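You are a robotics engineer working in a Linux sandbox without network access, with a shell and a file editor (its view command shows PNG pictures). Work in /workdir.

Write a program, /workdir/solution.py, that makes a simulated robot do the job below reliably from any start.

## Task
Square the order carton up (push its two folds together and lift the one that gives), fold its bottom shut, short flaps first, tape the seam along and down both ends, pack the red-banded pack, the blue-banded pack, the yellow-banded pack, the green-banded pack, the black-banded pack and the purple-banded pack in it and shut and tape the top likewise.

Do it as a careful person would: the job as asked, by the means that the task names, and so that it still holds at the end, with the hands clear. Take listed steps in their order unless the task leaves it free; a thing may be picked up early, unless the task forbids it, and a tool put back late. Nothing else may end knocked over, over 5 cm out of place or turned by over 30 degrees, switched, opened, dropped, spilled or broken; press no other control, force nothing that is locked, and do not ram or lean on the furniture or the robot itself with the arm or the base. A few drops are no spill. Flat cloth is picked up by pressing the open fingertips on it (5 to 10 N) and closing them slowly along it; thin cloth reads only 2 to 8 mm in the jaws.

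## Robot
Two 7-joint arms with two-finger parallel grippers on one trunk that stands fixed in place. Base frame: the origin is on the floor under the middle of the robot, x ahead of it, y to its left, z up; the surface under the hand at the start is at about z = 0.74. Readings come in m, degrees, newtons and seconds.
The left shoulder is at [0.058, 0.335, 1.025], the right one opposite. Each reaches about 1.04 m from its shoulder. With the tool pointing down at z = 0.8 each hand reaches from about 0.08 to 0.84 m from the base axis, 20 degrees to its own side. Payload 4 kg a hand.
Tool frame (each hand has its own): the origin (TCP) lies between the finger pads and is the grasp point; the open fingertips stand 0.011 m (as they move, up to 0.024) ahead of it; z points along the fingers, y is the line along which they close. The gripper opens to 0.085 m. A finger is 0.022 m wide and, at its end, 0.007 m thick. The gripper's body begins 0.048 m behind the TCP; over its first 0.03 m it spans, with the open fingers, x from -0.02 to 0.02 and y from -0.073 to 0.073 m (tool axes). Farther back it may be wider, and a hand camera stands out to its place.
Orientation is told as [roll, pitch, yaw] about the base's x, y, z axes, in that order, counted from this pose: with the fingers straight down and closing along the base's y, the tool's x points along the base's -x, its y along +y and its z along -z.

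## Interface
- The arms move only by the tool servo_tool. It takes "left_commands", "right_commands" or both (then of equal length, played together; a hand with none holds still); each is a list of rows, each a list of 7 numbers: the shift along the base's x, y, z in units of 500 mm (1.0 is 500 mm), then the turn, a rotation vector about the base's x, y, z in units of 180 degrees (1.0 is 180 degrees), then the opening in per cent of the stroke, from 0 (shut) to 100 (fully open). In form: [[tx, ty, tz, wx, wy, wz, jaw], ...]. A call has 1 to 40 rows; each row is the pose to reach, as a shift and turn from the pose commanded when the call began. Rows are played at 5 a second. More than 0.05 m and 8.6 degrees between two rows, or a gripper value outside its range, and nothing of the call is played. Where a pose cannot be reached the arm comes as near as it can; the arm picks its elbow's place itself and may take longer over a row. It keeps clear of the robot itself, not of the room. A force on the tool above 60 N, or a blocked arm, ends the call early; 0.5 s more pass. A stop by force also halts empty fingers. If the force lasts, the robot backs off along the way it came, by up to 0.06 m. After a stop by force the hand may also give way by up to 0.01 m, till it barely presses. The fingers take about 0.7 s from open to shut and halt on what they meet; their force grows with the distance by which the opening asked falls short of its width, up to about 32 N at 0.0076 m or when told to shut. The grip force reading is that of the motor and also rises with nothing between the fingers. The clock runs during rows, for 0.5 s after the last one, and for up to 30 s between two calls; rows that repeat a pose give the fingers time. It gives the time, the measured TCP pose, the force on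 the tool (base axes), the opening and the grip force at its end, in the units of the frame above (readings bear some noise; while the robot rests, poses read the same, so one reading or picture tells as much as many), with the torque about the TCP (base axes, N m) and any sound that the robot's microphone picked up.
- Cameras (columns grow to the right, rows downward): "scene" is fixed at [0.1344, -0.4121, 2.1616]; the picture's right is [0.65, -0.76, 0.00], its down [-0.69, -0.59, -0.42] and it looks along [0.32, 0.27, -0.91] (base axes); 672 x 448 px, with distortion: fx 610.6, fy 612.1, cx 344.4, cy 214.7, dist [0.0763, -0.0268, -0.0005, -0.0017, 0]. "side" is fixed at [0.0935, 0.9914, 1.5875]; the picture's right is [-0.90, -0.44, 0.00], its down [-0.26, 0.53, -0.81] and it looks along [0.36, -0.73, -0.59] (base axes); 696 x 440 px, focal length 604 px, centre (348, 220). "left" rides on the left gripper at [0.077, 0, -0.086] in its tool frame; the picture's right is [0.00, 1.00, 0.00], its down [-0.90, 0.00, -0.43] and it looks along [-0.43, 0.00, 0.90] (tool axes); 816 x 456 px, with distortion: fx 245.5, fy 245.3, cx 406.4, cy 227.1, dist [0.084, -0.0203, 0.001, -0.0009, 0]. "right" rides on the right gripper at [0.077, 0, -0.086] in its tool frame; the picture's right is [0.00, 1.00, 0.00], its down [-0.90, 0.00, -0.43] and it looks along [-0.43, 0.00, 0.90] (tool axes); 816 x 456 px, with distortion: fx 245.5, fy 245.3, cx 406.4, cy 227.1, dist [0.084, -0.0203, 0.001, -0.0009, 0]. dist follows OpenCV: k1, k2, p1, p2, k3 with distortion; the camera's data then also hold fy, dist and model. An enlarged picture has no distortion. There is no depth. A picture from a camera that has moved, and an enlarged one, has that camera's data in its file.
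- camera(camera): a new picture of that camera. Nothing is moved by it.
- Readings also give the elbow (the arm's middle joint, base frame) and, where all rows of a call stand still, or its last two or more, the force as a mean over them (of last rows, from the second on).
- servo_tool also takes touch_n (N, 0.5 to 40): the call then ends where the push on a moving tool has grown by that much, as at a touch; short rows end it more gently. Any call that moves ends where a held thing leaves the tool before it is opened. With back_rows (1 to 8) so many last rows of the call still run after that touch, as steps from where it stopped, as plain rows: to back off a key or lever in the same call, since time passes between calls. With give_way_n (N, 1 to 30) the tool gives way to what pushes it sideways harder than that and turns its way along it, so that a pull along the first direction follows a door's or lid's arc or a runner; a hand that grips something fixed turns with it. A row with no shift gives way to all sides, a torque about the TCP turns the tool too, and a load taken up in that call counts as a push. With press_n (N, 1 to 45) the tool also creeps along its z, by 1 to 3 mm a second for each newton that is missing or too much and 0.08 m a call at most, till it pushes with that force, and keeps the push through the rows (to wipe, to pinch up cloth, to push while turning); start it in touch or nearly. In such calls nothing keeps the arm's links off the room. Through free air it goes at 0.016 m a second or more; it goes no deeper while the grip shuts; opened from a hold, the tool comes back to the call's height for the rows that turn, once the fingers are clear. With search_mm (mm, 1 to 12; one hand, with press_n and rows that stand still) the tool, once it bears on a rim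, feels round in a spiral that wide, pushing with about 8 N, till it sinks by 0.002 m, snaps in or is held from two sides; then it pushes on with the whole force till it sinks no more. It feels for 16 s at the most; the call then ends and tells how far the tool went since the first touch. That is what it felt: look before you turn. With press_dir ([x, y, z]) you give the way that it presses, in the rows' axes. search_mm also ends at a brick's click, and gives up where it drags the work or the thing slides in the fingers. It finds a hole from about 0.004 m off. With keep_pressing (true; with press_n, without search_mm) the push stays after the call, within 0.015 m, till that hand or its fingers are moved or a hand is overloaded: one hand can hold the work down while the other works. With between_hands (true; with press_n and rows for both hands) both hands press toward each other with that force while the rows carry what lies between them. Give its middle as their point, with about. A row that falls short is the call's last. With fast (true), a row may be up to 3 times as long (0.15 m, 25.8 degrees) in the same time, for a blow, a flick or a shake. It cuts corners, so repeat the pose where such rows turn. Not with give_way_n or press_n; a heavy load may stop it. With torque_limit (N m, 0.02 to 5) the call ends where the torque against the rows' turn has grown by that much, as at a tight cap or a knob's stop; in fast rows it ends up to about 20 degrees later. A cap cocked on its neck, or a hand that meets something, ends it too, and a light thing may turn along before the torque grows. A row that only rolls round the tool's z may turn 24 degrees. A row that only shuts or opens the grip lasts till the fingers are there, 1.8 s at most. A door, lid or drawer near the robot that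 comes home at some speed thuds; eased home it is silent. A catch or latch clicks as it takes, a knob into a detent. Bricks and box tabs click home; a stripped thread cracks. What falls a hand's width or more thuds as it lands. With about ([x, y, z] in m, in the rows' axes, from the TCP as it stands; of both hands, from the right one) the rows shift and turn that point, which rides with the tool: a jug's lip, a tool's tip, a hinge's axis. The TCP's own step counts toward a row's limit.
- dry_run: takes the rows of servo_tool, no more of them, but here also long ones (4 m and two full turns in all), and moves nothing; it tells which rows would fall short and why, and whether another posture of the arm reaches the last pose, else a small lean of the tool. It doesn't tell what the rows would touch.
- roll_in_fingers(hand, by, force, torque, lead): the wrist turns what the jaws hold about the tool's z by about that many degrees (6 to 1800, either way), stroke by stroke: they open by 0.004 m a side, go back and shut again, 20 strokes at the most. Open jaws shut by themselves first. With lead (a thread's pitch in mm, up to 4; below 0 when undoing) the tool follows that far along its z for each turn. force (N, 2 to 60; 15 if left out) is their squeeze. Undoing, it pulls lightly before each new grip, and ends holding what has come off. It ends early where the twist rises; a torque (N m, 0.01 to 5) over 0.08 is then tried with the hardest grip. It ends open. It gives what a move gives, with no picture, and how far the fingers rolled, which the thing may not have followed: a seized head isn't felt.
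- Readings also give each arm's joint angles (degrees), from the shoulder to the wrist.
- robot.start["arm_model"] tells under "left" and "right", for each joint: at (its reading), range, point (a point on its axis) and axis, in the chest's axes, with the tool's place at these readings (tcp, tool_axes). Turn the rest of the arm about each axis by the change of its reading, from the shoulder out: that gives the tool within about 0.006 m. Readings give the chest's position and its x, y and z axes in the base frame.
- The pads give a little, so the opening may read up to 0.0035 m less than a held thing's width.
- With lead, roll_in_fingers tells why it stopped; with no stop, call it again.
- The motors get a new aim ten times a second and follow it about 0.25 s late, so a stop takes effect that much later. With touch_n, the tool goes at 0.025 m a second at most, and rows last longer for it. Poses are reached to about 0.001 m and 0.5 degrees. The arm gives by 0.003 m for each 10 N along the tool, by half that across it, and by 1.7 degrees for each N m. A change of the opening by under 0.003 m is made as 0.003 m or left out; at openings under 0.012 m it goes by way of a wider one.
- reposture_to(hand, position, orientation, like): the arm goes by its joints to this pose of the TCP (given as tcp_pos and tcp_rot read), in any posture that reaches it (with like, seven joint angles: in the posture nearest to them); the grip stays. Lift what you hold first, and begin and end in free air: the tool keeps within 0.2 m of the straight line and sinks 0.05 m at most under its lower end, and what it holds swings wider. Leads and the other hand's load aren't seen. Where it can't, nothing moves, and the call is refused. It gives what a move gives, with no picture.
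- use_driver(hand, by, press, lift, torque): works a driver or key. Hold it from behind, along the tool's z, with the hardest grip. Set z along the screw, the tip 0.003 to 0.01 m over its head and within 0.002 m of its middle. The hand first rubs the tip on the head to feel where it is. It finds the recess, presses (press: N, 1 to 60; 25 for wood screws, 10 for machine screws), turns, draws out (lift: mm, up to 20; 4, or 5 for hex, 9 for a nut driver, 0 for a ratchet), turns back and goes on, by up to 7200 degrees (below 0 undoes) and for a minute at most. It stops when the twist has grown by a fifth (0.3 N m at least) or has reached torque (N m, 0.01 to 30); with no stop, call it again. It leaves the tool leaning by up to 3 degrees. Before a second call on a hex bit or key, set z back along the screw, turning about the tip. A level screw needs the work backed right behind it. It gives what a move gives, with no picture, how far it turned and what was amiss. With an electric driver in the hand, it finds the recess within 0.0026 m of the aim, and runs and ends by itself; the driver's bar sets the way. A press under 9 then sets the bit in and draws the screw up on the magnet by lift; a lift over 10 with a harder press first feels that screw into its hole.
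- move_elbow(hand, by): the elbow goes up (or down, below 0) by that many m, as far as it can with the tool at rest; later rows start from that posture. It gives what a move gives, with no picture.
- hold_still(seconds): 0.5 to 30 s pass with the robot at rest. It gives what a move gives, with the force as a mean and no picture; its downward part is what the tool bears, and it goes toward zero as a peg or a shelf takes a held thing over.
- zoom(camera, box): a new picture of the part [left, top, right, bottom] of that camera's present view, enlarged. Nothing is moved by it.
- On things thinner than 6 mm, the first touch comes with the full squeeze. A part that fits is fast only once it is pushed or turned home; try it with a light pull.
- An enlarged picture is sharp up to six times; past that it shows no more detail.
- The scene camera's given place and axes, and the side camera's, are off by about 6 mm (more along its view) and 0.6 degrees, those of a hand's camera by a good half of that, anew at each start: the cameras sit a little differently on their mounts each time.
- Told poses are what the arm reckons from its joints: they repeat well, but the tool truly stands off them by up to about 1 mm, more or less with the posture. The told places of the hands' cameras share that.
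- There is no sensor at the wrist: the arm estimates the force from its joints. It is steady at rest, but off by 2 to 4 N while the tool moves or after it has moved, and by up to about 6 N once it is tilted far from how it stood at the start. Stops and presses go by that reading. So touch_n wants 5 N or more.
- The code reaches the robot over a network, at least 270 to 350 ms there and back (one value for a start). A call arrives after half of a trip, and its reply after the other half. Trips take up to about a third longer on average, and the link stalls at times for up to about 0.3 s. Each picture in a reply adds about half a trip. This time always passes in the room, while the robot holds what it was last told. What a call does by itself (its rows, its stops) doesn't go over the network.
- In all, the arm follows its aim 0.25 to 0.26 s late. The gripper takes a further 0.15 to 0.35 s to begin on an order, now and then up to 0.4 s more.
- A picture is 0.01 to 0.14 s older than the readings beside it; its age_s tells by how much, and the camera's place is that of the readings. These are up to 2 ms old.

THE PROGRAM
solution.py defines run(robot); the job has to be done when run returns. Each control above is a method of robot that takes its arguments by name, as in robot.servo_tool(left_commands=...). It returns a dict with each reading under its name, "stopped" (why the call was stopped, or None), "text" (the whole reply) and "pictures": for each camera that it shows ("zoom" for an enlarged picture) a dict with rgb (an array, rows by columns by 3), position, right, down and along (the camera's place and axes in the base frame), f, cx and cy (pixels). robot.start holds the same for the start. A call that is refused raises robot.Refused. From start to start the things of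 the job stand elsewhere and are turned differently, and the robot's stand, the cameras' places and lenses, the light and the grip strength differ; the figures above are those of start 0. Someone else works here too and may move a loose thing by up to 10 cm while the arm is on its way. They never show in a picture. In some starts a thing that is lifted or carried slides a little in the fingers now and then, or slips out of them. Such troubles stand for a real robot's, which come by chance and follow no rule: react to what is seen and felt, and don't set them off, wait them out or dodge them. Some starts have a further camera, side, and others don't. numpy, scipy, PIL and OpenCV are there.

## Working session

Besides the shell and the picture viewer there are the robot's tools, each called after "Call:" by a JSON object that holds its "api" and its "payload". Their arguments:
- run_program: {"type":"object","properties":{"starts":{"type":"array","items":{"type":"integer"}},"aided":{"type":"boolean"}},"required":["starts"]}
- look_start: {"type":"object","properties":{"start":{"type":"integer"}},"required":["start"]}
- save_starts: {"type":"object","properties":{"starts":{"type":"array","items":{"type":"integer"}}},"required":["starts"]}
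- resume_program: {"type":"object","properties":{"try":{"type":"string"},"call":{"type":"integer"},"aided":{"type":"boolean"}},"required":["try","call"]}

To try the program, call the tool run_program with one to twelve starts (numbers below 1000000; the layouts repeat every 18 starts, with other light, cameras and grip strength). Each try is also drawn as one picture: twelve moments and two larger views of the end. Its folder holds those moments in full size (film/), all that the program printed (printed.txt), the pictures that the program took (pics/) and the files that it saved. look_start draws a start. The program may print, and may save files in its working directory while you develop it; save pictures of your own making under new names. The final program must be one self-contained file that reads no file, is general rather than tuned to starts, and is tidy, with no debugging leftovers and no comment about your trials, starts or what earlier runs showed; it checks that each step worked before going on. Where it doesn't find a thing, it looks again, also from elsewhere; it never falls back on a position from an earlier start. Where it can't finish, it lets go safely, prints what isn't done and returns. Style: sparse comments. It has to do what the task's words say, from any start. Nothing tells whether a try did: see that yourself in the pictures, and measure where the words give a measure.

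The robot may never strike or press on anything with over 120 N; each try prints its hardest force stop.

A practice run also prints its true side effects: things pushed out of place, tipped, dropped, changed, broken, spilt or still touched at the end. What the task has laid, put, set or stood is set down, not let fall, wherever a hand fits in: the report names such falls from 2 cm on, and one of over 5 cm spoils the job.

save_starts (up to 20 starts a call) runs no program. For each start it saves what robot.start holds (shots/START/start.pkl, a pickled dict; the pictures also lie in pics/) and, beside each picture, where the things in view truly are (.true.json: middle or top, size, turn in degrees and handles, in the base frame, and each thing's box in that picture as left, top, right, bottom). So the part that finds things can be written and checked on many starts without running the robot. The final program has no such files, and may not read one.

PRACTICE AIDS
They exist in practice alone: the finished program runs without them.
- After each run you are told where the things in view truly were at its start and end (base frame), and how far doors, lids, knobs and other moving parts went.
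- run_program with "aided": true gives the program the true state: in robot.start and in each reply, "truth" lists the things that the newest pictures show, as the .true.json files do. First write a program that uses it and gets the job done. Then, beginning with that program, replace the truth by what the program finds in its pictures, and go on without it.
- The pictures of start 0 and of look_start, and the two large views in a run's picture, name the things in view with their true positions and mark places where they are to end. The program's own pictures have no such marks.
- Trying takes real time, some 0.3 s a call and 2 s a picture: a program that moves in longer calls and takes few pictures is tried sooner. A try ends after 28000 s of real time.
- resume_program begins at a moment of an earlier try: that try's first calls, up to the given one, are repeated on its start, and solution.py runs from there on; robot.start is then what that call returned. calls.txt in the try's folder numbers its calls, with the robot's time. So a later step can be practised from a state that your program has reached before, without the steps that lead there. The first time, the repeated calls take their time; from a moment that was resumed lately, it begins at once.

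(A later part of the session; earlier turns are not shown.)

```bash
cd /workdir && cat dev/job.py
```

```text
def viewpoint(eye, target, camera):
    """Waypoint from which the camera has the target in the part of its picture that the fingers leave free."""
    R = pointing(target - eye, camera) @ rot(Y, 10)
    return eye - R @ EYE, R, 100


class Job:
    def __init__(self, robot):
        self.bot = Bot(robot)
        self.faults = Trouble, robot.Refused
        self.gain = {h: white_gain(robot.start["pictures"][h]) for h in SIDE}
        self.fix = {h: np.zeros(6) for h in SIDE}
        self.spot = self.leaflet = self.carton = self.carton_view = self.gun_home = self.gun_stand = None
        self.seen, self.sides = {}, [1, -1, 0] * 2
        self.retrying = self.gun_handled = self.rolled = False

    def view(self, hand):
        view = View(self.bot.robot.camera(camera=hand)["pictures"][hand], self.fix[hand], self.gain[hand])
        return view if self.bot.load[hand] else view.without_fingers(self.bot.width(hand) / 0.00085)

    def look(self, hand, target, distance=0.26, cameras=(X,)):
        back = unit((self.bot.arm[hand].points[1] - target) * V(1, 1, 0))
        options = [[viewpoint(target + far * unit(Z + slope * back), target, camera)]
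                   for far in (distance, distance + 0.2) for slope in (0, 0.25, 0.5, 0.9) for camera in cameras]
        self.bot.reach(hand, self.bot.easiest(hand, options))
        return self.view(hand)

    def expect(self, carton):
        self.carton, self.bot.things = carton, [thing for thing in (self.leaflet, carton) if thing]
        return carton

    def survey(self):
        """Finds the table's edges, how the hands' cameras sit, and the things on the table."""
        bot = self.bot
        views = [(h, self.view(h)) for h in SIDE]
        bot.wall = table_side(views[1][1]) + 0.035
        for h, side in SIDE.items():
            for eye, target, camera in ((V(0.52, 0.38, 1.14), V(0.6, 0.2, TABLE), Y), (V(0.62, 0.28, 1.18), V(0.7, 0.3, TABLE), X),
                                        (V(0.52, 0.14, 1.1), V(0.56, 0.18, TABLE), X - 0.5 * Y)):
                bot.reach(h, viewpoint(*(V(1, side, 1) * v for v in (eye, target, camera))))
                views.append((h, self.view(h)))
            bot.park(h)
        self.fix = mount_errors(views)
        front, side = table_front([v for _, v in views]), table_side(views[1][1])
        bot.wall, table = side + 0.028, V(front + 0.22, side + 0.62, TABLE)
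        for name in LOOSE:
            spread = 0.16 if name == "flat carton" else (0.35, 0.65)
            self.seen[name] = agreed([locate_loose(name, v, table, spread) for _, v in views])
        self.gun_home = self.seen["tape gun"]
        self.leaflet = Leaflet(*best_of(locate(v, leaflet_outline, table + 0.22 * X, (0.1, 0.2), range(-24, 25, 4))
                                        for _, v in views))
        self.expect(None)
        x = np.clip(0.585, front + 0.12, self.leaflet.place[0] - 0.19)
        self.spot = V(x, np.interp(x, (0.54, 0.585), (0.08, 0.03)), TABLE)

    def hand_for(self, place):
        """The hand on that side; the other one makes way."""
        hand = "left" if place[1] > self.spot[1] else "right"
        self.bot.park(OTHER[hand])
        return hand

    def search(self, name):
        """Looks all over the table for a thing."""
        fits = [self.seen[name]._replace(score=0)]
        targets = [V(x, y, TABLE) for x in (0.45, 0.72) for y in (-0.42, -0.2, 0.25, 0.48)]
        for target in sorted(targets, key=lambda p: norm(p - fits[0].place)):
            with suppress(*self.faults):
                fits.append(locate_loose(name, self.look(self.hand_for(target), target, 0.42), target, 0.3))
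            if fits[-1].score > 0.55:
                break
        self.seen[name] = best_of(fits)

    def find(self, name):
        """A close look at a thing where it was last seen, and else wherever it lies."""
        for _ in range(3):
            last = self.seen[name]
            axis = rot(Z, last.yaw) @ X
            target = last.place + (0.07 * axis if name == "tape gun" else 0)
            view = self.look(self.hand_for(last.place), target, 0.4 if name == "flat carton" else 0.25, (axis, X))
            fit = locate_loose(name, view, last.place, 0.2)
            if fit.score < 0.45:
                self.search(name)
                require(self.seen[name].score > 0.35, "the %s is not in sight" % name)
                continue
            self.seen[name] = fit
            if norm(fit.place - last.place) < 0.05:
                return fit
        raise Trouble("the %s cannot be made out" % name)

    def confirm(self, name, hand):
        last = self.seen[name]
        fit = locate(self.view(hand), LOOSE[name][0], last.place, 0.01, [last.yaw])
        require(fit.score > 0.28 and same_pose(fit, last), "the %s has moved" % name)

    def find_carton(self, hand="right", shapes=()):
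        """Looks at the carton, which has its known shape or one of these."""
        target = self.carton.at(h=self.carton.reach) + 0.02 * X
        for h, distance in ((hand, 0.26), (hand, 0.33), (OTHER[hand], 0.3)):
            self.bot.park(OTHER[h])
            self.carton_view = self.look(h, target, distance)
            fit, c = max(((c.locate(self.carton_view), c) for c in shapes or [self.carton]), key=lambda pair: pair[0].score)
            if h != hand:
                self.bot.park(h)
            if fit.score > (0.44 if c.reach else 0.53):
                return self.expect(c.moved(fit.place, fit.yaw))
        raise Trouble("the carton does not stand as it should")

    def square(self):
        if not self.carton:
            self.open_up()
        self.find_carton()

    def open_up(self):
        bot, gun = self.bot, self.seen["tape gun"]
        tube = Carton(self.spot - 0.02 * Y, 0, TABLE + 2 * HALF_WIDE + SKIN, 0, HALF_TUBE - SKIN)
        flat = self.seen["flat carton"]
        if flat.score < 0.45 or self.retrying:
            flat = self.find("flat carton")
        for _ in range(4):
            ways = squaring(flat, tube, gun)
            for h in SIDE:
                bot.reach(h, sum(ways[h], []))
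            fits = [locate_loose("flat carton", self.view(h), flat.place, 0.12) for h in SIDE]
            before, flat = flat, Fit(*(np.mean(v, 0) for v in zip(*fits))) if same_pose(*fits) else best_of(fits)
            self.seen["flat carton"] = flat
            require(flat.score > 0.45, "the flat carton is not under the hands")
            if same_pose(flat, before, 0.02):
                break
        ways, squeezes = squaring(flat, tube, gun), []
        for stage, speed in enumerate((0.1, 0.1, 0.04, 0.025)):
            bot.move(speed, hold=2, **{h: ways[h][stage] for h in SIDE})
            squeezes.append(bot.squeeze(Y))
            show(bot, 'sq')
        require(squeezes[-1] - squeezes[1] > 6, "the fingers do not hold the folds")
        bot.move(0.06, hold=2, **{h: ways[h][4] for h in SIDE})
        over, back, off, away = ways["right"][5:]
        bot.move(0.05, hold=35, right=over)
        press = bot.force("right")[2]
        bot.move(0.05, hold=3, right=back)
        bot.move(0.015, hold=3, right=off)
        bot.move(0.15, hold=2, right=away)
        show(bot, 'press %.1f' % (press - bot.force("right")[2]), [])
        require(press - bot.force("right")[2] > 4, "the carton has not opened")
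        self.expect(tube)

    def turn(self, goal, rising, half, grip, camera, slants, offset=0.0):
        """A quarter turn of the carton; rising and camera are given along its t, n and z."""
        c = self.find_carton("right", [self.carton, goal] if self.retrying else ())
        if c.top[2] == goal.top[2]:
            return
        axes = V(c.t, c.n, Z)
        quarter_turn(self.bot, c.moved(c.at(offset), c.yaw), goal, rising @ axes, half, grip, camera @ axes, slants)
        self.expect(goal)
        try:
            self.find_carton("left" if goal.reach else "right")
        except self.faults:
            self.carton = c
            raise

    def stand_up(self):
        self.turn(Carton(self.spot, 10, BOTTOM_UP), -Y, (HALF_TUBE, HALF_LONG + SKIN, HALF_WIDE + SKIN),
                  (0.03, 0.03), Z, dict.fromkeys(SIDE, (38, -30)), 0.005)

    def tip_on_end(self):
        self.turn(Carton(self.spot, 85, TABLE + 2 * HALF_LONG + SKIN, 0, strip=0.18), X, (HALF_LONG + SKIN, HALF_WIDE + SKIN, HALF_TALL),
                  (0.04, 0.06), -X, {"left": (-38, -38), "right": (35, -35)})

    def stand_upright(self):
        self.turn(Carton(self.spot, 85, UPRIGHT), X, (HALF_TALL, HALF_WIDE + SKIN, HALF_LONG + SKIN),
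                  (-0.005, 0.055), -X, {"left": (-35, -38), "right": (-15, -38)})

    def line_up(self):
        """Brings the open carton to where both arms reach it well."""
        yaw = 48 if self.carton.top[2] > UPRIGHT else np.interp(self.spot[0], (0.54, 0.585), (64, 57))
        for _ in range(3):
            c = self.find_carton("left")
            goal = c.moved(self.spot, yaw)
            if same_pose(c, goal, 0.02, 6):
                return
            slide_by_flap(self.bot, c, goal)
            self.expect(goal)
        raise Trouble("the carton does not stay in place")

    def fold(self):
        """Creases the short flaps, holds them down and creases the long ones over them."""
        bot = self.bot
        if self.retrying and not self.find_carton("left", [self.carton.folded(k) for k in (0, 2, 3, 4)]).creased:
            self.line_up()
        c = self.carton
        if c.creased == 4:
            return
        left, right = folding(c)
        bot.reach("left", sum(left, []))
        bot.reach("right", right[0] + right[1], right[2] + right[3])
        require(self.retrying or c.rim(self.view("left"))[0] > 0.33, "the carton has moved")
        bot.move(0.08, left=left[0], right=right[0])
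        show(bot, 'short')
        bot.move(0.12, left=left[1], right=right[1])
        bot.move(0.12, left=left[2][:2])
        bot.move(0.04, left=left[2][2:])
        show(bot, 'straddle')
        bot.reach("right", right[2] + right[3])
        bot.move(0.08, right=right[2])
        show(bot, 'near')
        bot.move(left=left[3])
        bot.move(0.08, left=left[4])
        show(bot, 'far')
        bot.move(0.1, left=left[5], right=right[3])
        require(self.find_carton("right", [c.folded(k) for k in (0, 2, 4)]).creased == 4, "the flaps are not creased")

    def hold_shut(self):
        """The left hand presses both long flaps down."""
        bot, c = self.bot, self.carton
        bot.elbow_out["left"] = ELBOW_OUT
        try:
            bot.reach("left", [astride(c, 0.1), astride(c, -0.012), astride(c, 0.03), beside(c, 0.03), beside(c, -0.012)])
        finally:
            bot.elbow_out["left"] = ELBOW_IN
        for _ in range(3):
            bot.move(left=astride(c, 0.1))
            require(not bot.move(0.025, touch=30, left=astride(c, 0.015)), "the flaps do not go down")
            bot.move(0.08, hold=2, left=astride(c, -0.012))
            show(bot, 'astride')
            fit = locate(self.view("left"), lid_outline, c.at(h=SKIN), 0.05, c.yaw + np.arange(-12, 13, 4))
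            require(fit.score > 0.55, "the flaps do not lie shut")
            before, c = c, self.expect(c.moved(fit.place, fit.yaw))
            if same_pose(c, before, 0.011):
                return
            self.let_up(0.1)
        raise Trouble("the carton slides away")

    def let_up(self, by):
        p, R, _ = self.bot.aim["left"]
        self.bot.move(0.12, left=[(p + 0.008 * Z, R, 100), (p + by * Z, R, 100)])

    def find_gun(self):
        """The gun belongs where it first lay, or where someone has moved it since; it is taken from its stand."""
        last, gun = self.seen["tape gun"], self.find("tape gun")
        if not (self.gun_handled or same_pose(gun, last, 0.04, 20)):
            self.gun_home = gun
        self.gun_stand = self.gun_stand or gun._replace(place=V(max(gun.place[0], 0.505), *gun.place[1:]))
        self.gun_handled = False
        return gun

    def drag_gun(self, goal):
        bot, gun = self.bot, self.seen["tape gun"]
        path = bot.easiest("right", gun_moves(gun, goal))
        bot.reach("right", path)
        if not gun.skew:
            self.confirm("tape gun", "right")
        bot.pick("right", path[1], HANDLE_WIDTHS + 0.01 * (gun.skew == 90), [])
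        show(bot, "drag")
        self.gun_handled, self.seen["tape gun"] = True, goal
        *carry, rest = [w for w in path if w[2] < 50]
        away = path[3 + len(carry):]
        bot.move(0.06, 25, right=carry)
        bot.set_down("right", rest, away[0])
        bot.move(right=away)
        gun = self.find_gun()
        require(not gun.skew, "the tape gun does not lie flat")
        return gun

    def take_gun(self, gun):
        bot, stand = self.bot, self.gun_stand
        bot.reach("right", [gun_grasp(gun, 60, 0.12), gun_grasp(gun, 60)] + gun_lift(gun))
        self.confirm("tape gun", "right")
        place, axes = gun_in_hand()
        bot.pick("right", gun_grasp(gun, 60), HANDLE_WIDTHS, [(*(place + axes @ middle), radius) for middle, radius in GUN_BALLS])
        bot.way_back["right"] = gun_lift(stand)[::-1] + [gun_grasp(stand, 0), gun_grasp(stand, 60, 0.12)]
        self.gun_handled, self.seen["tape gun"] = True, stand
        bot.move(0.12, right=gun_lift(gun))

    def run_tape(self):
        bot, c = self.bot, self.carton
        sight, onto, first, second, off = tape_strokes(c, gun_in_hand())
        bot.reach("right", sight + onto + first, first[-1:] + second + off)
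        bot.move(0.08, hold=3, right=sight)
        free = bot.force("right")[2]
        roller = locate_roller(self.view("left"), bot.pose("right"))
        require(roller.score > 0.35 and abs(roller.yaw) < 9, "the tape gun has shifted in the fingers")
        slide = roller.place[0] - 0.002
        sight, onto, first, second, off = tape_strokes(c, gun_in_hand(slide, roller.yaw))
        bot.move(0.1, right=onto[:2])
        bot.move(0.02, hold=2, right=onto[2])
        show(bot, 'stick')
        bot.move(0.05, 25, hold=3, right=first[:-1])
        for _ in range(4):
            lack = TAPE_PRESS - bot.force("right")[2] + free
            show(bot, 'top %.1f' % (TAPE_PRESS - lack))
            slide -= np.clip(lack / 1700, -0.003, 0.005)
            sight, onto, first, second, off = tape_strokes(c, gun_in_hand(slide, roller.yaw))
            bot.move(0.05, hold=3, right=first[-2])
            if lack < 5:
                break
        bot.move(0.05, 25, hold=2, right=first[-1])
        show(bot, 'mid %.1f' % (bot.force("right")[2] - free))
        bot.ease("right", second + off)
        self.let_up(0.04)
        bot.move(0.12, left=beside(c, 0.03))
        bot.move(0.05, left=beside(c, -0.012))
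        bot.move(0.045, 25, hold=1, right=second[:-2])
        show(bot, 'second')
        bot.move(0.03, hold=1, right=second[-2])
        show(bot, 'wall')
        bot.move(0.04, hold=1, right=second[-1])
        show(bot, 'far')
        self.rolled = bot.width("right") < HANDLE_WIDTHS[1]
        bot.move(0.08, right=off)
        show(bot, 'off')
        bot.shift(0.1, left=0.08 * Z)

    def tape_holds(self):
        bot, c, views = self.bot, self.carton, []
        for h, side in SIDE.items():
            edge = c.at(side * HALF_LONG)
            options = [[viewpoint(edge + far * unit(side * c.t + up * Z - aside * c.n), edge, camera)] for far in (0.22, 0.3)
                       for aside in (0.3, 1) for up in (1.2, 2) for camera in (-side * c.t, side * c.t, c.n)]
            bot.reach(h, bot.easiest(h, options))
            views.append(self.view(h))
        return taped(c, *views)

    def tape(self):
        if self.retrying:
            self.expect(self.find_carton("right", [self.carton.folded(), self.carton.shut()]).folded())
            if self.rolled and self.tape_holds():
                self.expect(self.carton.shut())
                return self.return_gun()
        self.rolled = False
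        bot, gun = self.bot, self.find_gun()
        taking = [gun_grasp(gun, 60, 0.12), gun_grasp(gun, 60)]
        if gun.skew or gun.place[0] < 0.495 or min(bot.clearance(taking), bot.comfort("right", taking + gun_lift(gun))) < 3:
            gun = self.drag_gun(self.gun_stand)
        self.hold_shut()
        c = self.carton
        try:
            self.expect(c.shut())
            self.take_gun(gun)
            self.run_tape()
            bot.lay_back("right")
            self.gun_handled = False
            require(self.rolled and self.tape_holds(), "the tape does not cover the seam and both ends")
        except self.faults:
            self.expect(c)
            raise

    def fetch(self, hand, name):
        """Moves a pack that cannot be taken from above to a free place nearby."""
        bot, fit, gun = self.bot, self.seen[name], self.seen["tape gun"]
        axis = rot(Z, fit.yaw) @ X
        middle = V(self.spot[0] + 0.02, 0.37 * SIDE[hand], fit.place[2])
        places = grid(middle, X, Y, (0.08, 0.14), 0.02).reshape(-1, 3)
        body = places[:, None] + np.linspace(-0.07, 0.07, 5)[:, None] * axis
        gaps = [norm(body - f.place - x * rot(Z, f.yaw)[:, 0]) - PACK_RADIUS
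                for k, f in self.seen.items() if k != name and k.endswith("pack") for x in (-0.07, 0, 0.07)]
        gaps += [gun_distance(gun, body), self.carton.distance(body) - 0.025, body[..., 1] - bot.wall - 0.05]
        goal = places[np.argmax(np.minimum(np.min(gaps, (0, 2)), 0.075) - 0.05 * norm(places - middle))]
        along = max((-0.02, -0.045, -0.07, 0.03), key=lambda x: min(gun_distance(gun, fit.place + x * axis), FINGER_ROOM))
        options = []
        for lean in (10, 20, 30, 38):
            for toward in (-X, unit((fit.place - self.carton.top) * V(1, 1, 0))):
                for camera in (axis, -axis):
                    R = leaning(toward, lean, camera)
                    grip = along * axis - (0.004 + 0.022 * abs(R[2, 1])) * R[:, 2]
                    options.append([(fit.place + grip - 0.08 * R[:, 2], R, 82), (fit.place + grip, R, 82),
                                    (fit.place + grip - 0.08 * R[:, 2], R, 0), (goal + grip + 0.07 * Z, R, 0),
                                    (goal + grip, R, 0), (goal + grip - 0.08 * R[:, 2], R, 82)])
        path = bot.easiest(hand, options)
        bot.reach(hand, path)
        self.confirm(name, hand)
        bot.pick(hand, path[1], PACK_WIDTHS, PACK_BALLS)
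        bot.way_back[hand] = path[3:]
        bot.move(0.12, **{hand: path[2:4]})
        self.seen[name] = fit._replace(place=goal)
        bot.lay_back(hand)

    def bring_pack(self, slot, side):
        """Carries a pack over the carton; returns the hand, which way round it is to lie and how it looked when taken."""
        bot, c, name = self.bot, self.carton, PACKS[slot] + " pack"
        for _ in range(3):
            fit = self.find(name)
            hand, axis = self.hand_for(fit.place), rot(Z, fit.yaw) @ X
            grasp = [pack_grasp(fit.place, axis, jaw, up=up) for jaw, up in ((82, 0.08), (82, 0), (0, 0.07), (0, 0.27))]
            grasp[-1] = bot.arm[hand].drawn_in(grasp[-1])
            free = gun_distance(self.seen["tape gun"], grasp[1][0]) > FINGER_ROOM and bot.clearance(grasp[:3]) > -15
            if free and bot.comfort(hand, grasp) > 10:
                break
            self.fetch(hand, name)
        ways = {sign: sum(stowing(c, slot, side, sign), []) for sign in (-1, 1)}
        # The lower packs bear the upper ones best if they all lie the same way round.
        sign = max(ways, key=lambda s: min(bot.comfort(hand, grasp, ways[s]), 6 if slot < 3 else 25))
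        bot.reach(hand, grasp, ways[sign])
        self.confirm(name, hand)
        bot.pick(hand, grasp[1], PACK_WIDTHS, PACK_BALLS)
        bot.way_back[hand] = [grasp[3], grasp[2], pack_grasp(fit.place, axis, 0), grasp[0]]
        taken = self.view(hand).within(*bot.pose(hand))
        bot.move(0.15, **{hand: grasp[2:]})
        bot.reach(hand, ways[sign])
        return hand, sign, taken

    def stow(self, slot, side):
        bot, c = self.bot, self.carton
        hand, sign, taken = self.bring_pack(slot, side)
        view = self.view(hand)
        slide = slide_of(taken, view.within(*bot.pose(hand)))
        show(bot, 'slide %s %.2f' % (slide.place, slide.score), [])
        require(slide.score > 0.2 and norm(slide.place) < 0.015, "the pack has shifted in the fingers")
        require(c.rim(view)[1] > 0.5 / (1 + self.retrying), "the carton has moved")
        lower, release, roll, out = stowing(c, slot, side, sign, slide.place)
        bot.move(0.08, **{hand: lower[:3]})
        for aside in np.outer([0] if side else [0, 0.018, -0.018], layer_of(c, slot)[2]):
            bot.move(0.08, **{hand: shifted(lower[3], aside)})
            bot.move(0.025, touch=20, **{hand: shifted(lower[4], aside)})
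            show(bot, 'down', [hand])
            if bot.pose(hand)[0][2] < lower[4][0][2] + 0.015:
                break
            bot.move(0.08, **{hand: shifted(lower[3], aside)})
        else:
            raise Trouble("the pack finds no room")
        bot.load[hand] = []
        bot.grip(hand, release[0][2])
        bot.move(0.06, **{hand: [shifted(release[1], aside)] + roll[:1]})
        if roll:
            bot.move(0.04, **{hand: roll[1:]})
        bot.move(0.12, **{hand: out})
        return hand

    def roll_aside(self, slot, fit):
        """Rolls a pack that has come to rest in the way of the next to the wall."""
        bot, c = self.bot, self.carton
        (middle, along, across), axis = layer_of(c, slot), rot(Z, fit.yaw) @ X
        lying = (fit.place - middle - axis * ((fit.place - middle) @ along) / (axis @ along)) @ across
        if slot % 3 == 0:
            self.sides[slot:slot + 2] = (1, -1) if lying > -0.02 else (-1, 1)
        side = self.sides[slot]
        if side * lying < 0.052 or abs(axis @ across) > 0.3:
            ways = [stowing(c, slot, side, sign, lying=min(side * lying, 0.045)) for sign in (1, -1)]
            path = max((lower[:3] + roll + out for lower, _, roll, out in ways), key=partial(bot.comfort, "left"))
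            bot.park("right")
            bot.reach("left", path)
            bot.move(0.08, left=path[:4])
            bot.move(0.025, touch=20, left=path[4:-1])
            show(bot, 'rolled %.3f' % lying, ['left'])
            bot.move(0.08, left=path[-1])

    def pack(self, slot):
        if self.retrying:
            self.find_carton()
        if not (self.retrying and locate_packed(self.carton, self.carton_view, slot)):
            for earlier in range(slot - slot % 3, slot):
                fit = locate_packed(self.carton, self.carton_view, earlier)
                if fit:
                    self.roll_aside(earlier, fit)
            self.find_carton(self.stow(slot, self.sides[slot]))
            require(locate_packed(self.carton, self.carton_view, slot), "the %s pack is not in the carton" % PACKS[slot])
        del self.seen[PACKS[slot] + " pack"]

    def return_gun(self):
        gun = self.gun_stand and self.find_gun()
        if gun and (gun.skew or not same_pose(gun, self.gun_home, 0.025, 12)):
            require(same_pose(self.drag_gun(self.gun_home), self.gun_home, 0.03, 15), "the tape gun is not in its place")
        for h in SIDE:
            self.bot.park(h)

    def withdraw(self):
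        """Raises the hands, lays back what they hold and parks them."""
        bot, c = self.bot, self.carton
        height = c.top[2] + c.reach + 0.05 if c else TABLE + 0.2
        hands = sorted(SIDE, key=lambda h: not bot.load[h])
        for h in hands:
            for again in (False, True):
                with suppress(*self.faults):
                    if again:
                        bot.part()
                    bot.rise(h, height + max([ball[2] for ball in bot.load[h]], default=0) * 1.5)
                    break
        for h in hands:
            for _ in range(2):
                with suppress(*self.faults):
                    if bot.load[h]:
                        bot.lay_back(h)
            with suppress(*self.faults):
                if bot.load[h]:
                    p, R, _ = bot.aim[h]
                    bot.set_down(h, (V(*p[:2], TABLE), R, 0), (p, R, 100))
                bot.park(h)

    def attempt(self, step):
        for count in range(6):
            self.retrying = count
            try:
                step()
                return True
            except (*self.faults, ValueError, IndexError, cv2.error) as trouble:
                print(trouble)
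                show(self.bot, trouble)
                self.gun_handled = True
                self.withdraw()
            if any(self.bot.load.values()):
                break
        return False

    def steps(self):
        return [("look over the table", self.survey), ("square the carton", self.square), ("stand it bottom up", self.stand_up),
                ("line it up", self.line_up), ("fold the bottom", self.fold), ("tape the bottom", self.tape),
                ("tip it on its end", self.tip_on_end), ("stand it upright", self.stand_upright), ("line it up", self.line_up),
                *(("pack the %s-banded pack" % colour, partial(self.pack, slot)) for slot, colour in enumerate(PACKS)),
                ("line it up", self.line_up), ("fold the top", self.fold), ("tape the top", self.tape),
                ("put the tape gun back", self.return_gun)]


def run(robot):
    job = Job(robot)
    steps = job.steps()
    while steps and job.attempt(steps[0][1]):
        steps.pop(0)
    if len(steps) > 1 and job.attempt(job.return_gun):
        steps.pop()
    print("Not done: " + "; ".join(name for name, _ in steps) if steps else "Done.")
```

```bash
cd /workdir && cat dev/steps.py; cat dev/x.py
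```

```text
class Carton:
    """The carton: t runs along the seam toward the robot's left, n across it; its flaps reach above its top."""

    def __init__(self, xy, yaw, top, reach=FLAP, half_wide=HALF_WIDE, creased=0, strip=0):
        self.top = self.place = V(xy[0], xy[1], top)
        self.yaw = yaw
        self.t = rot(Z, yaw) @ Y
        self.n = np.cross(self.t, Z)
        self.reach, self.half_wide, self.creased, self.strip = reach, half_wide, creased, strip

    def moved(self, xy, yaw):
        return Carton(xy, yaw, self.top[2], self.reach, self.half_wide, self.creased, self.strip)

    def folded(self, creased=4):
        return Carton(self.top, self.yaw, self.top[2], SPRUNG if creased == 4 else FLAP, creased=creased)

    def shut(self):
        return Carton(self.top, self.yaw, self.top[2], 0, strip=1)

    def at(self, t=0.0, n=0.0, h=0.0):
        return self.top + t * self.t + n * self.n + h * Z

    def flap(self, out, angle, radius, off=SKIN):
        """A point outside the flap whose wall faces out, folded in by that angle."""
        short = abs(out @ self.t) > 0.5
        s, c = sincos(angle)
        hinge = self.top + (out * HALF_LONG - SHORT_DROP * Z if short else out * HALF_WIDE)
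        return hinge + radius * (Z * c - out * s) + off * (out * c + Z * s)

    def distance(self, points):
        d = points - self.top
        beyond = np.stack([abs(d @ self.t) - HALF_LONG, abs(d @ self.n) - self.half_wide, d[..., 2] - self.reach], -1)
        return norm(np.maximum(beyond, 0)) + np.minimum(beyond.max(-1), 0)

    def rim(self, view):
        """How well the upright flaps' edges show where they should, the best first."""
        edges = agreement(view, partial(flaps_outline, 0), V(*self.top[:2], self.yaw, 0)[None], self.top[2], 0.006)
        return -np.sort(-edges[:, 0])

    def locate(self, view, spread=0.12):
        yaws = self.yaw + np.arange(-30, 31, 6)
        view.learn("board", grid(self.top, self.t, self.n, (0.08, 0.08), 0.01))
        if self.reach:
            return locate(view, partial(flaps_outline, self.creased), self.top, spread, yaws, free=(1, 1, 1, 1))
        return locate(view, partial(top_outline, self.half_wide, self.strip), self.at(h=SKIN), spread, yaws)


class Leaflet(Fit):
    def distance(self, points):
        x, y, z = np.moveaxis((points - self.place) @ rot(Z, self.yaw), -1, 0)
        return np.max([0.45 * z - 0.89 * x, abs(y) - 0.21, z - 0.28], 0)


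def squaring(flat, tube, gun):
    """Both hands' paths, stage by stage. Each fingertip's edge sits in the groove of a fold, and the carton is drawn to
    the tube's place while it opens. The right hand narrows before it sinks, so that its knuckles pass the gun's roll."""
    roll = (gun.place + rot(Z, gun.yaw) @ ROLL - flat.place) @ rot(Z, flat.yaw)
    x = max((0, 0.012, -0.012, 0.024, -0.024), key=lambda x: min(np.hypot(abs(roll[0] - x) - 0.046, roll[1] + 0.242), 0.066))

    def tips(side, y, height, tilt, f=0.0, jaw=None):
        across = rot(Z, flat.yaw + f * (tube.yaw - flat.yaw)) @ Y
        middle = flat.place + f * (tube.at(-0.09) - flat.place)
        return tips_at(V(*middle[:2], TABLE + height) + x * np.cross(across, Z) + y * across,
                       leaning(side * across, tilt), jaw or (80 if side > 0 else 55), -PAD)

    def arc(angle, f=1.0, radius=0.177):
        s, c = sincos(angle)
        return tips(-1, -0.02 - radius * c, 0.0036 + radius * s, np.clip(45 - angle / 2, -15, 12), f)

    rising = ((28, 0), (36, 0.12), (44, 0.32), (53, 0.56), (62, 0.8), (71, 1), (80, 1), (87, 1))
    return {"left": [[tips(1, 0.19, 0.2, 8)], [tips(1, 0.18, 0.08, 8)],
                     [tips(1, 0.18, 0.016, 8), *[tips(1, 0.212, 0.015, 8)] * 2, tips(1, 0.212, 0.0038, 8)],
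                     [tips(1, 0.196, 0.0038, 8), tips(1, 0.19, 0.0038, 8), tips(1, 0.184, 0.0038, 9.5)],
                     [tips(1, 0.2, 0.005, 10, f) for _, f in rising] + [tips(1, 0.23, 0.06, 15, 1), tips(1, 0.4, 0.22, 10, 1)]],
            "right": [[tips(-1, -0.19, 0.2, 8, jaw=100)], [tips(-1, -0.16, 0.08, 6, jaw=100)],
                      [tips(-1, -0.16, 0.025, 6, jaw=100), tips(-1, -0.218, 0.025, 12, jaw=100),
                       tips(-1, -0.218, 0.025, 12), tips(-1, -0.213, 0.01, 12)],
                      [tips(-1, -0.196, 0.01, 12), tips(-1, -0.19, 0.058, 12), tips(-1, -0.184, 0.058, 12)],
                      [arc(a, f) for a, f in rising],
                      [arc(a) for a in (100, 112, 124, 130, 137)], [arc(a) for a in (130, 120, 110, 100, 90)],
                      [arc(90, 1, 0.19)], [arc(90, 1, 0.27)]]}


def quarter_turn(bot, start, goal, rising, half, grip, camera, slants):
    """Squeezes the carton between the hands, turns its rising side up and sets it down at the goal.

    half is its half size along rising, across and up; each hand's slant toward its camera has a first and a last value.
    """
    hinge = np.cross(rising, Z)

    def pose(hand, angle, gap, lift=0.0):
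        f, (s, c) = angle / 90, sincos(angle)
        R = rot(Z, f * (goal.yaw - start.yaw)) @ rot(hinge, angle)
        out = hinge * np.sign(hinge[1]) * SIDE[hand]
        lean, square = sincos(np.interp(f, (0, 1), slants[hand]))
        middle = V(*(start.top + f * (goal.top - start.top))[:2], TABLE + half[0] * s + half[2] * c + lift)
        touch = grip[0] * rising + grip[1] * Z + out * (half[1] + gap + PAD * abs(lean))
        return tips_at(middle + R @ touch, R @ pointing(-out * square - camera * lean, camera), 60)

    closing = {h: [pose(h, 0, 0.03, 0.04), pose(h, 0, 0.02), pose(h, 0, -0.005)] for h in SIDE}
    turning = {h: [pose(h, a, -0.005, 0.012) for a in range(0, 91, 10)] for h in SIDE}
    leaving = {h: [pose(h, 90, -0.005, -0.001), pose(h, 90, 0.012), pose(h, 90, 0.03, 0.05)] for h in SIDE}
    for h in SIDE:
        bot.reach(h, closing[h] + turning[h] + leaving[h])
    bot.move(0.08, hold=2, **{h: closing[h][:2] for h in SIDE})
    loose = bot.squeeze(hinge)
    bot.move(0.02, hold=3, **{h: closing[h][2] for h in SIDE})
    show(bot, 'squeeze %.1f' % (bot.squeeze(hinge) - loose))
    if bot.squeeze(hinge) - loose < 3:
        bot.move(0.05, **{h: closing[h][1::-1] for h in SIDE})
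        raise Trouble("the hands do not hold the carton")
    bot.move(0.06, 25, **turning)
    show(bot, 'turned')
    bot.move(0.03, **leaving)


def slide_by_flap(bot, c, goal):
    """Pinches the left short flap and slides the open carton to the goal."""
    def pinch(k, jaw, up=0.0):
        return k.flap(k.t, 0, FLAP - 0.012 + up, 0), leaning(-k.n, 15, k.n), jaw

    way = [Carton(c.top + f * (goal.top - c.top), c.yaw + f * (goal.yaw - c.yaw), c.top[2]) for f in np.linspace(0, 1, 7)]
    bot.reach("left", [pinch(c, 60, 0.06)] + [pinch(k, 0) for k in way] + [pinch(goal, 60, 0.06)])
    bot.move(0.1, left=pinch(c, 60))
    bot.grip("left", 0)
    show(bot, 'pinch')
    bot.move(0.08, 25, left=[pinch(k, 0) for k in way])
    bot.grip("left", 60)
    bot.move(0.1, left=pinch(goal, 60, 0.06))


def folding(c):
    """The hands' paths that crease the short flaps, hold them down and crease the long ones over them."""
    t, n = c.t, c.n

    def push(out, angle, off=SKIN):
        edge = -PAD * np.clip((55 - angle) / 10, -1, 1)
        radius = np.interp(angle, (0, 45, 65), (0.082, 0.066, 0.046))
        return tips_at(c.flap(out, angle, radius, off), leaning(out, 35), 80, edge)

    def hook(out, toward, lean, angle, off=SKIN, radius=0.07, along=0.0):
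        R = leaning(toward, lean, out)
        low = -0.007 * np.sign(R[2, 1])
        return tips_at(c.flap(out, angle, radius, off) - along * toward, R, 0, -PAD, low * min(1, angle / 45))

    def straddle(h):
        jaw = np.interp(h, (0.015, 0.035, 0.05), (70, 82, 100))
        return tips_at(c.at(0.005 * (h > 0.055), 0.033, h - SHORT_DROP + SKIN), leaning(t, 3 + 180 * h, n), jaw)

    angles = (0, 15, 30, 45, 60, 75, 90, 103)
    left = [shifted(push(t, 0, 0.03), 0.06 * Z), push(t, 0, 0.02)] + [push(t, a) for a in angles]
    right = [hook(-t, -n, 30, 0, 0.02, r, 0.035) for r in (0.13, 0.07)] + [hook(-t, -n, 30, a, along=0.035) for a in angles]
    near = [push(-n, 0, 0.04)] + [push(-n, a) for a in (0, 15, 30, 45, 60, 78, 99)]
    far = ([hook(n, t, 35, 0, 0.032, r) for r in (0.125, 0.075)]
           + [hook(n, t, 35, a, radius=0.075) for a in (0, 15, 30, 45, 60, 75, 92)])
    return ([left, left[-2:3:-1], [shifted(left[4], 0.03 * Z), *map(straddle, (0.085, 0.06, 0.048, 0.035, 0.015, -0.009))],
             [straddle(0.13)] + far[:2], far[2:], far[-2:3:-1] + [shifted(far[4], 0.05 * Z)]],
            [right, right[-2:3:-1] + [shifted(right[4], 0.08 * Z), shifted(right[4], 0.08 * Z - 0.2 * n)],
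             near, near[-2:2:-1] + [shifted(near[3], 0.05 * Z - 0.1 * n)]])


GUN_SLANT, HANDLE_WIDTHS, TAB, TAPE_PRESS = 44, V(0.016, 0.028), 0.064, 10
GUN_BALLS = [(ROLL, 0.06), (V(0.23, -0.025, 0), 0.035), (-0.045 * X, 0.02), (0.015 * X, 0.02)]


def gun_distance(gun, points):
    return np.min([norm(points - gun.place - rot(Z, gun.yaw) @ middle) - radius for middle, radius in GUN_BALLS], 0)


def gun_grasp(gun, jaw, up=0.0, slant=GUN_SLANT, camera=-X, along=0.0, roll=0.0):
    axes = rot(Z, gun.yaw) @ rot(X, roll)
    return gun.place + axes @ (GUN_GRIP + along * X) + up * Z, axes @ leaning(-X, slant, camera), jaw


def gun_moves(gun, goal):
    """Ways to move the gun over the table. One on its edge is tipped over. One on its back is hung by the handle's end,
    where it swivels between the pads, and laid down the other way round."""
    if gun.skew == 0:
        way = (gun, 60, 0.12), (gun, 60, 0), (goal, 0, 0.002), (goal, 0, 0.001), (goal, 60, 0.12)
        return [[gun_grasp(*w, slant, camera) for w in way] for slant in (10, -10) for camera in (X, -X)]
    if gun.skew == 90:
        goal = goal._replace(yaw=goal.yaw - 10)
        way = ((gun, 75, 0.12, 0), (gun, 75, 0, 0), (gun, 0, 0.02, 0), (goal, 0, 0.03, -45), (goal, 0, 0.024, -50),
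               (goal, 80, 0.024, -50), (goal, 100, 0.02, -20), (goal, 100, 0.12, 0))
        return [[gun_grasp(*w, slant, -X, -0.022, roll) for *w, roll in way] for slant in (20, 5)]
    way = ((gun, 60, 0.12, 5, 0, 0), (gun, 60, -0.004, 5, 0, 0), (gun, 20, 0, 5, 0, 0), (gun, 20, 0.15, 5, 0, 0.03),
           (gun, 20, 0.29, 5, 0, 0.08), (goal, 20, 0.29, 5, 90, 0.08), (goal, 20, 0.29, 5, 180, 0.1),
           (goal, 20, 0.28, 35, 180, 0.22), (goal, 20, 0.2, 35, 180, 0.08), (goal, 20, 0.1, 20, 180, 0.02),
           (goal, 20, 0.04, 12, 180, 0), (goal, 20, 0, 10, 180, 0), (goal, 60, 0.12, 10, 180, 0))
    return [[gun_grasp(*w, rot(Z, sense * turn) @ -X, along - 0.08) for *w, turn, along in way] for sense in (1, -1)]


def gun_lift(gun):
    return [gun_grasp(gun, 0, 0.1), shifted(gun_grasp(gun, 0, 0.22), V(0.04, 0.03, 0))]


def gun_in_hand(slide=0.0, pitch=0.0):
    """The gun's place and axes in the tool frame, slid toward its nose and turned between the pads."""
    axes = leaning(-X, GUN_SLANT).T @ rot(-Y, pitch)
    return axes @ (slide * X - GUN_GRIP), axes


def locate_roller(view, tool):
    axes = tool[1] @ gun_in_hand()[1]
    view = view.within(tool[0] + axes @ (ROLLER * Y - GUN_GRIP * Z), axes @ rot(X, 90))
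    return locate(view, roller_outline, 0 * X, (0.04, 0), range(-24, 25, 3), free=(1, 0, 0.6, 0))


def roller_at(c, held, along, height, lean, aside=0.0):
    """Waypoint that puts the roller over the seam, the handle leaning ahead."""
    s, co = sincos(lean)
    nose, back = -Z * co - c.t * s, Z * s - c.t * co
    R = np.column_stack([nose, back, np.cross(nose, back)]) @ held[1].T
    return c.at(along, aside, height) - R @ (held[0] + held[1] @ ROLLER), R, 0


def tape_strokes(c, held):
    """The roller's way: into sight, to the first end, up it and to the middle, on and down the other end, and off."""
    end, top = HALF_LONG + SKIN + ROLLER_RADIUS, SKIN + ROLLER_RADIUS
    wall = end - 0.013
    strokes = ([(-0.05, 0.09, 0, 0.03), (0, 0.038, 15, 0.03)],
               [(-end - 0.025, 0.04, -3), (-end - 0.015, -TAB, -3), (-wall, -TAB, -3)],
               [(-wall, -0.002, -3), (-end + 0.012, top - 0.007, 3), (-end + 0.022, top - 0.006, 12), (0, top - 0.006, 15)],
               [(0.05, top - 0.006, 35), (end - 0.022, top - 0.007, 50), (end - 0.005, top - 0.008, 54),
                (end + 0.015, top - 0.01, 57), (end + 0.008, -0.013, 57), (wall, -0.013, 57), (wall, -TAB, 57)],
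               [(0.15, -0.06, 48), (0.16, 0.06, 25), (0.02, 0.08, 5)])
    return [[roller_at(c, held, *w) for w in stroke] for stroke in strokes]


def taped(c, left, right):
    """Whether the tape shows on the seam and, from its own side, on each end."""
    end, down = HALF_LONG + SKIN, np.linspace(-0.016, -0.046, 11)
    for points, views in (([c.at(t, 0, SKIN) for t in np.linspace(-0.1, 0.1, 21)], (left, right)),
                          ([c.at(end, 0, h) for h in down], [left]), ([c.at(-end, 0, h) for h in down], [right])):
        warmth = np.array([v.sample("warmth", np.array(points)[:, None] + V(-0.045, 0, 0.045)[:, None] * c.n) for v in views])
        if np.mean(np.fmax.reduce(warmth[..., 1] - warmth[..., ::2].mean(2)) > 0.18) < 0.85:
            return False
    return True


def astride(c, height, jaw=90):
    """The left hand over both long flaps."""
    return tips_at(c.at(0.088, 0, SKIN + height), leaning(c.t, 38, -c.t), jaw, -PAD)


def beside(c, height):
    """The left hand over the far flap, out of the gun's way."""
    return tips_at(c.at(0.06, 0.076, SKIN + height), leaning(unit(c.t + c.n), 32, c.n - c.t), 0, 0, -0.007)


# Packs: three lie along the seam on the floor, three across them.
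FLOOR = TABLE + 0.006
PACK_IN_HAND, PACK_WIDTHS, FINGER_ROOM = V(0.0135, 0, 0), (0.04, 0.058), 0.04
PACK_BALLS = [(*(PACK_IN_HAND + x * X), 0.03) for x in (-0.06, 0, 0.06)]


def pack_grasp(middle, axis, jaw, tilt=0.0, up=0.0):
    """The camera looks along the axis; tilt turns the hand about it."""
    R = rot(axis, tilt) @ pointing(-Z, axis)
    return middle + up * Z - R @ PACK_IN_HAND, R, jaw


def layer_of(c, slot):
    """The middle of a pack's layer, and the directions along and across its packs."""
    upper = slot // 3
    return V(*c.top[:2], FLOOR + (1 + 2 * upper) * PACK_RADIUS), *((c.n, c.t) if upper else (c.t, c.n))


def stowing(c, slot, side, sign, slid=0 * X, lying=None):
    """Paths that lower a pack, let it go, roll it from where it lies to the wall on that side, and leave.

    The lower packs lie ahead of the middle, so that the upper ones stay in the notches beyond their ends.
    """
    upper, (rest, along, across) = slot // 3, layer_of(c, slot)
    lean = side * sign * np.cross(across, Z) @ along
    clear = c.top[2] + FLAP + PACK_RADIUS - rest[2]
    drop, wall, skew, ahead = (0.048, 0.046, 35, 0) if upper else (0.028, 0.031, 0, 0.014)

    def pose(out, up, tilt, jaw, turn=0.0):
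        middle = rest + side * out * across + (up < 0.1) * sign * ahead * along
        return pack_grasp(middle, sign * rot(Z, turn) @ along, jaw, lean * tilt, up)

    low, behind = 0.004 if side else 0.009, max((drop if lying is None else lying) - 0.046, -0.036)
    way = [pose(0, clear + 0.04, 0, 0, skew), pose(0, clear - 0.035, 0, 0, skew), pose(0, clear - 0.05, 0, 0),
           pose(drop, 0.054, 10, 0), pose(drop, low, 10, 0), pose(drop, low, 10, 68), pose(drop - 0.008, 0.053, 10, 68)]
    way = [shifted(w, -w[1] @ slid) for w in way]
    roll = [pose(behind, 0.057, 0, 0), pose(behind, 0.013, 0, 0), pose(wall, 0.013, 8, 0), pose(wall - 0.012, 0.017, 6, 0)]
    return way[:5], way[5:], roll if side else [], [pose(0, clear + 0.04, 0, 0 if side else 68)]


def slide_of(before, after):
    """How far the pack has slid between the pads from one view to the other, both in the tool frame."""
    x, (s, c) = np.linspace(-0.023, 0.07, 94)[:, None, None], sincos(np.linspace(-50, 50, 25)[:, None])
    skin = PACK_IN_HAND + x * X + np.interp(x, (0.02, 0.03, 0.067), (PACK_RADIUS, 0.0225, 0.018)) * (s * Y - c * Z)

    def pattern(view, slide):
        tone = np.nan_to_num(view.sample("tone", skin + slide))
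        return unit(np.tanh(3 * (tone - cv2.GaussianBlur(tone, (0, 0), 4))).ravel())

    first, slides = pattern(before, 0 * X), grid(0 * X, X, Z, (0.018, 0.018), 0.001).reshape(-1, 3)
    return best_of(Fit(slide, 0, 0, first @ pattern(after, slide)) for slide in slides)


def locate_packed(c, view, slot):
    """Where a pack lies in the carton, in its layer or sunk to the floor, or None."""
    fit = max((locate(view, partial(band_outline, PACKS[slot]), layer_of(c, s)[0], 0.12, *LOOSE[PACKS[slot] + " pack"][2:])
               for s in range(slot, -1, -3)), key=lambda f: f.score + 5 * f.place[2])
    return fit if fit.score > 0.4 and c.distance(fit.place + rot(Z, fit.yaw)[:, 0] * np.mean(BAND)) < 0 else None
_show=show
def show(b,tag,hands=SIDE,view=None):
    _show(b,tag,hands,view)
    if isinstance(tag,str) and tag.split()[0] in ('stick','mid','second','wall','far'):
        pic(b,'scene','s'); T=b.robot.truth; g=T['red tape gun']; c=J.carton
        m=(V(*T['order carton']['centre'])+T['order carton back wall']['centre'])/2; m[2]=c.top[2]
        h=V(*g['handles'][0]); d=V(*g['centre'])-h; a=np.degrees(np.arctan2(-d@c.t,-d[2]))-10.25; s,co=sincos(a-7.86)
        log('     ROLLER along %.0f height %.0f lean %.1f carton dt %.0f dn %.0f tilt %s'%(1000*((h-m)@c.t-0.2377*s),1000*(h[2]-m[2]-0.2377*co),a,1000*(m-c.top)@c.t,1000*(m-c.top)@c.n,g['tilt']),T['order carton']['tilt'])
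        if tag in ('second','far'):
            with suppress(Exception): zoom_at(b,'side',c.at(0.11),0.1,'z%03d'%b.robot.n)
```

```bash
cd /workdir && ./lg 081_start240 | cut -c1-220 | tail -70
```

```text
top 7.3 #131 | l [522 103 984] F[ 0.4 -0.3 20. ] w80 | r [ 662 -19 1170] F[ 2.6 -3.8 2.9] w22
mid 10.5 #133 | l [521 103 984] F[ 0.3 -0.7 19.8] w80 | r [ 573 58 1169] F[ 1. -0.1 6.1] w28
 ROLLER along -42 height 14 lean 26.6 carton dt 0 dn -1 tilt 80 90
 #140 servo heard: snap
second #140 | l [589 152 990] F[ 0.6 0.5 16.7] w0 | r [ 381 220 1071] F[-0.3 0.7 -5.3] w22
 ROLLER along 128 height -33 lean 55.1 carton dt -0 dn -3 tilt 83 90
wall #144 | l [589 151 990] F[ 2. -0.1 16.7] w0 | r [ 394 208 1071] F[-2.9 3.3 -5.4] w24
 ROLLER along 122 height -45 lean 50.6 carton dt -2 dn -3 tilt 84 90
far #146 | l [589 151 990] F[ 2.1 -0.2 16.7] w0 | r [ 394 209 1020] F[-2.4 2.7 -3.4] w24
 ROLLER along 122 height -96 lean 50.6 carton dt -2 dn -3 tilt 84 90
off #150 | l [590 151 990] F[ 2.1 -0.3 16.8] w0 | r [ 583 49 1223] F[ 0.3 -0.3 -5. ] w22
 moved #154 red tape [0.603, -0.32, 0.793] -2.0 2
 moved #155 red tape [0.604, -0.319, 0.77] -2.0 1
TROUBLE the tape does not cover the seam and both ends tape:1538 require:36
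at #163 | l [ 458 114 1096] F[ 2.7 -3.1 -0.8] w85 | r [ 671 -132 1050] F[ 0.4 -1.6 -0.1] w85
 see #171 locate [0.587 0.047] 50/0.2 (55) err [1.1 1. ] 0.0
 see #171 locate [0.587 0.047] 50/0.0 (32) err [1.4 0.6] 0.0
 see #178 l:gun [ 0.509 -0.334] -1/0.0 (81) err [-0.4 0.2] 0.7
astride #185 | l [520 102 985] F[ 0.3 1.5 18.8] w80 | r [ 514 -334 921] F[-0.7 0.2 0.4] w85
 see #186 hold_shut [0.587 0.044] 50/0.0 (77) err [ 1.7 -1. ] 0.0
 C #186 [0.585, 0.045, 0.961] -40.0 90 bbf=90 fbf=90 ftf=2 lbf=90 lw=90 rbf=90
 see #188 c:gun [ 0.504 -0.335] -1/0.0 (68) err [-5.1 -0.5] 0.9
 gun [ 29. -0. -30.] 92
 see #195 roller [0.003 0. ] -2/0.0 (87)
stick #197 | l [520 102 985] F[-0.3 1.1 19.4] w80 | r [ 707 -61 1094] F[ 4. -3.4 -4.6] w22
 ROLLER along -128 height -66 lean -0.4 carton dt 2 dn -0 tilt 90 90
top 4.1 #199 | l [520 102 985] F[-0.1 0.9 19.1] w80 | r [ 660 -22 1173] F[ 2.6 -2.9 0.2] w22
top 3.6 #200 | l [520 102 985] F[-0.2 1.1 19.2] w80 | r [ 662 -23 1170] F[ 3.5 -2.8 -0.3] w22
top 7.1 #201 | l [520 102 985] F[ 0. 0.9 19.1] w80 | r [ 662 -23 1170] F[ 2.8 -2.6 3.2] w22
mid 9.0 #203 | l [520 102 985] F[ 0. 0.6 18.9] w80 | r [ 573 52 1169] F[ 1.5 -1.2 5.1] w28
 ROLLER along -44 height 14 lean 26.6 carton dt 2 dn -1 tilt 81 90
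 #210 servo heard: snap
second #210 | l [589 148 989] F[-2.4 0.9 14.5] w0 | r [ 380 214 1071] F[ 0.2 -0.4 -5.2] w22
 ROLLER along 123 height -31 lean 55.9 carton dt 2 dn -1 tilt 84 90
wall #214 | l [590 147 990] F[ 0.7 -0.7 14. ] w0 | r [ 398 198 1072] F[-3.1 2.8 -5.5] w26
 ROLLER along 123 height -52 lean 47.1 carton dt -1 dn -0 tilt 85 90
far #216 | l [591 147 990] F[ 1.8 -1.7 13.8] w0 | r [ 398 199 1023] F[-4.3 4.4 -1.9] w25
 ROLLER along 123 height -98 lean 48.7 carton dt -4 dn -0 tilt 85 90
off #220 | l [591 147 990] F[ 1.4 -1.3 14.1] w0 | r [ 584 43 1223] F[ 0.3 0.2 -4.9] w22
 moved #225 red tape [0.603, -0.318, 0.795] -1.0 2
 moved #226 red tape [0.603, -0.318, 0.771] -1.0 1
TROUBLE the tape does not cover the seam and both ends tape:1538 require:36
at #234 | l [ 458 110 1096] F[ 1.9 -0.8 0.1] w85 | r [ 672 -136 1050] F[-0.2 -1.5 0.7] w85
 see #242 locate [0.598 0.037] 50/-2.5 (53) err [ 7.3 -4.4] -0.6
 see #242 locate [0.591 0.041] 51/0.0 (31) err [0.8 0.3] 0.3
 see #249 l:gun [ 0.508 -0.333] -1/0.0 (82) err [-1. -0.1] -0.0
astride #256 | l [530 91 985] F[-0.3 -0.6 20. ] w79 | r [ 515 -333 922] F[ 0.8 -0.4 0.2] w85
 see #257 hold_shut [0.591 0.039] 51/0.0 (79) err [ 1.4 -0.8] -0.2
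 C #257 [0.592, 0.038, 0.961] -39.0 90 bbf=90 fbf=90 ftf=2 lbf=90 lw=92 rbf=90
 see #259 c:gun [ 0.503 -0.332] -1/0.0 (68) err [-5.9 0.8] -0.4
 gun [ 30. -0. -29.] 92
 see #266 roller [0.004 0. ] -2/0.0 (94)
stick #268 | l [530 91 985] F[ 0.7 -0.7 18.7] w79 | r [ 713 -63 1096] F[ 4.1 -2.8 -3.9] w22
 ROLLER along -128 height -65 lean -0.2 carton dt 2 dn -0 tilt 91 90
top 7.7 #270 | l [531 91 985] F[ 1.3 -0.9 18.4] w79 | r [ 662 -21 1176] F[ 1.3 -1.7 3.2] w22
mid 9.2 #272 | l [530 91 985] F[ 1.2 -0.9 18.4] w79 | r [ 576 50 1176] F[ 0.9 -1.1 4.7] w22
 ROLLER along -3 height 13 lean 15.4 carton dt 2 dn -0 tilt 90 90
second #279 | l [592 144 990] F[ 0.9 1.9 13.6] w0 | r [ 377 212 1079] F[-0.2 0.3 -4.2] w22
 ROLLER along 132 height -23 lean 56.1 carton dt 1 dn 1 tilt 87 90
wall #283 | l [594 142 990] F[ 4.4 -1.5 13.9] w0 | r [ 400 192 1079] F[-4.3 4.5 -4.3] w26
 ROLLER along 124 height -43 lean 47.6 carton dt -1 dn 1 tilt 90 90
 #285 servo heard: snap
far #285 | l [594 142 990] F[ 5.3 -2. 14.1] w0 | r [ 400 193 1030] F[-3.9 4.6 -1.8] w26
 ROLLER along 125 height -91 lean 48.3 carton dt -3 dn 1 tilt 90 90
off #289 | l [594 142 990] F[ 4.9 -1.5 14.5] w0 | r [ 588 40 1234] F[-0.4 0.7 -4.6] w22
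 moved #294 red tape [0.603, -0.319, 0.796] -2.0 2
 moved #295 red tape [0.603, -0.319, 0.771] -2.0 1
TROUBLE the tape does not cover the seam and both ends tape:1538 require:36
at #303 | l [ 462 104 1097] F[ 0.4 -1.6 -0.5] w85 | r [ 669 -123 1069] F[ 0.6 -1.6 0.2] w85
GAVE UP
```

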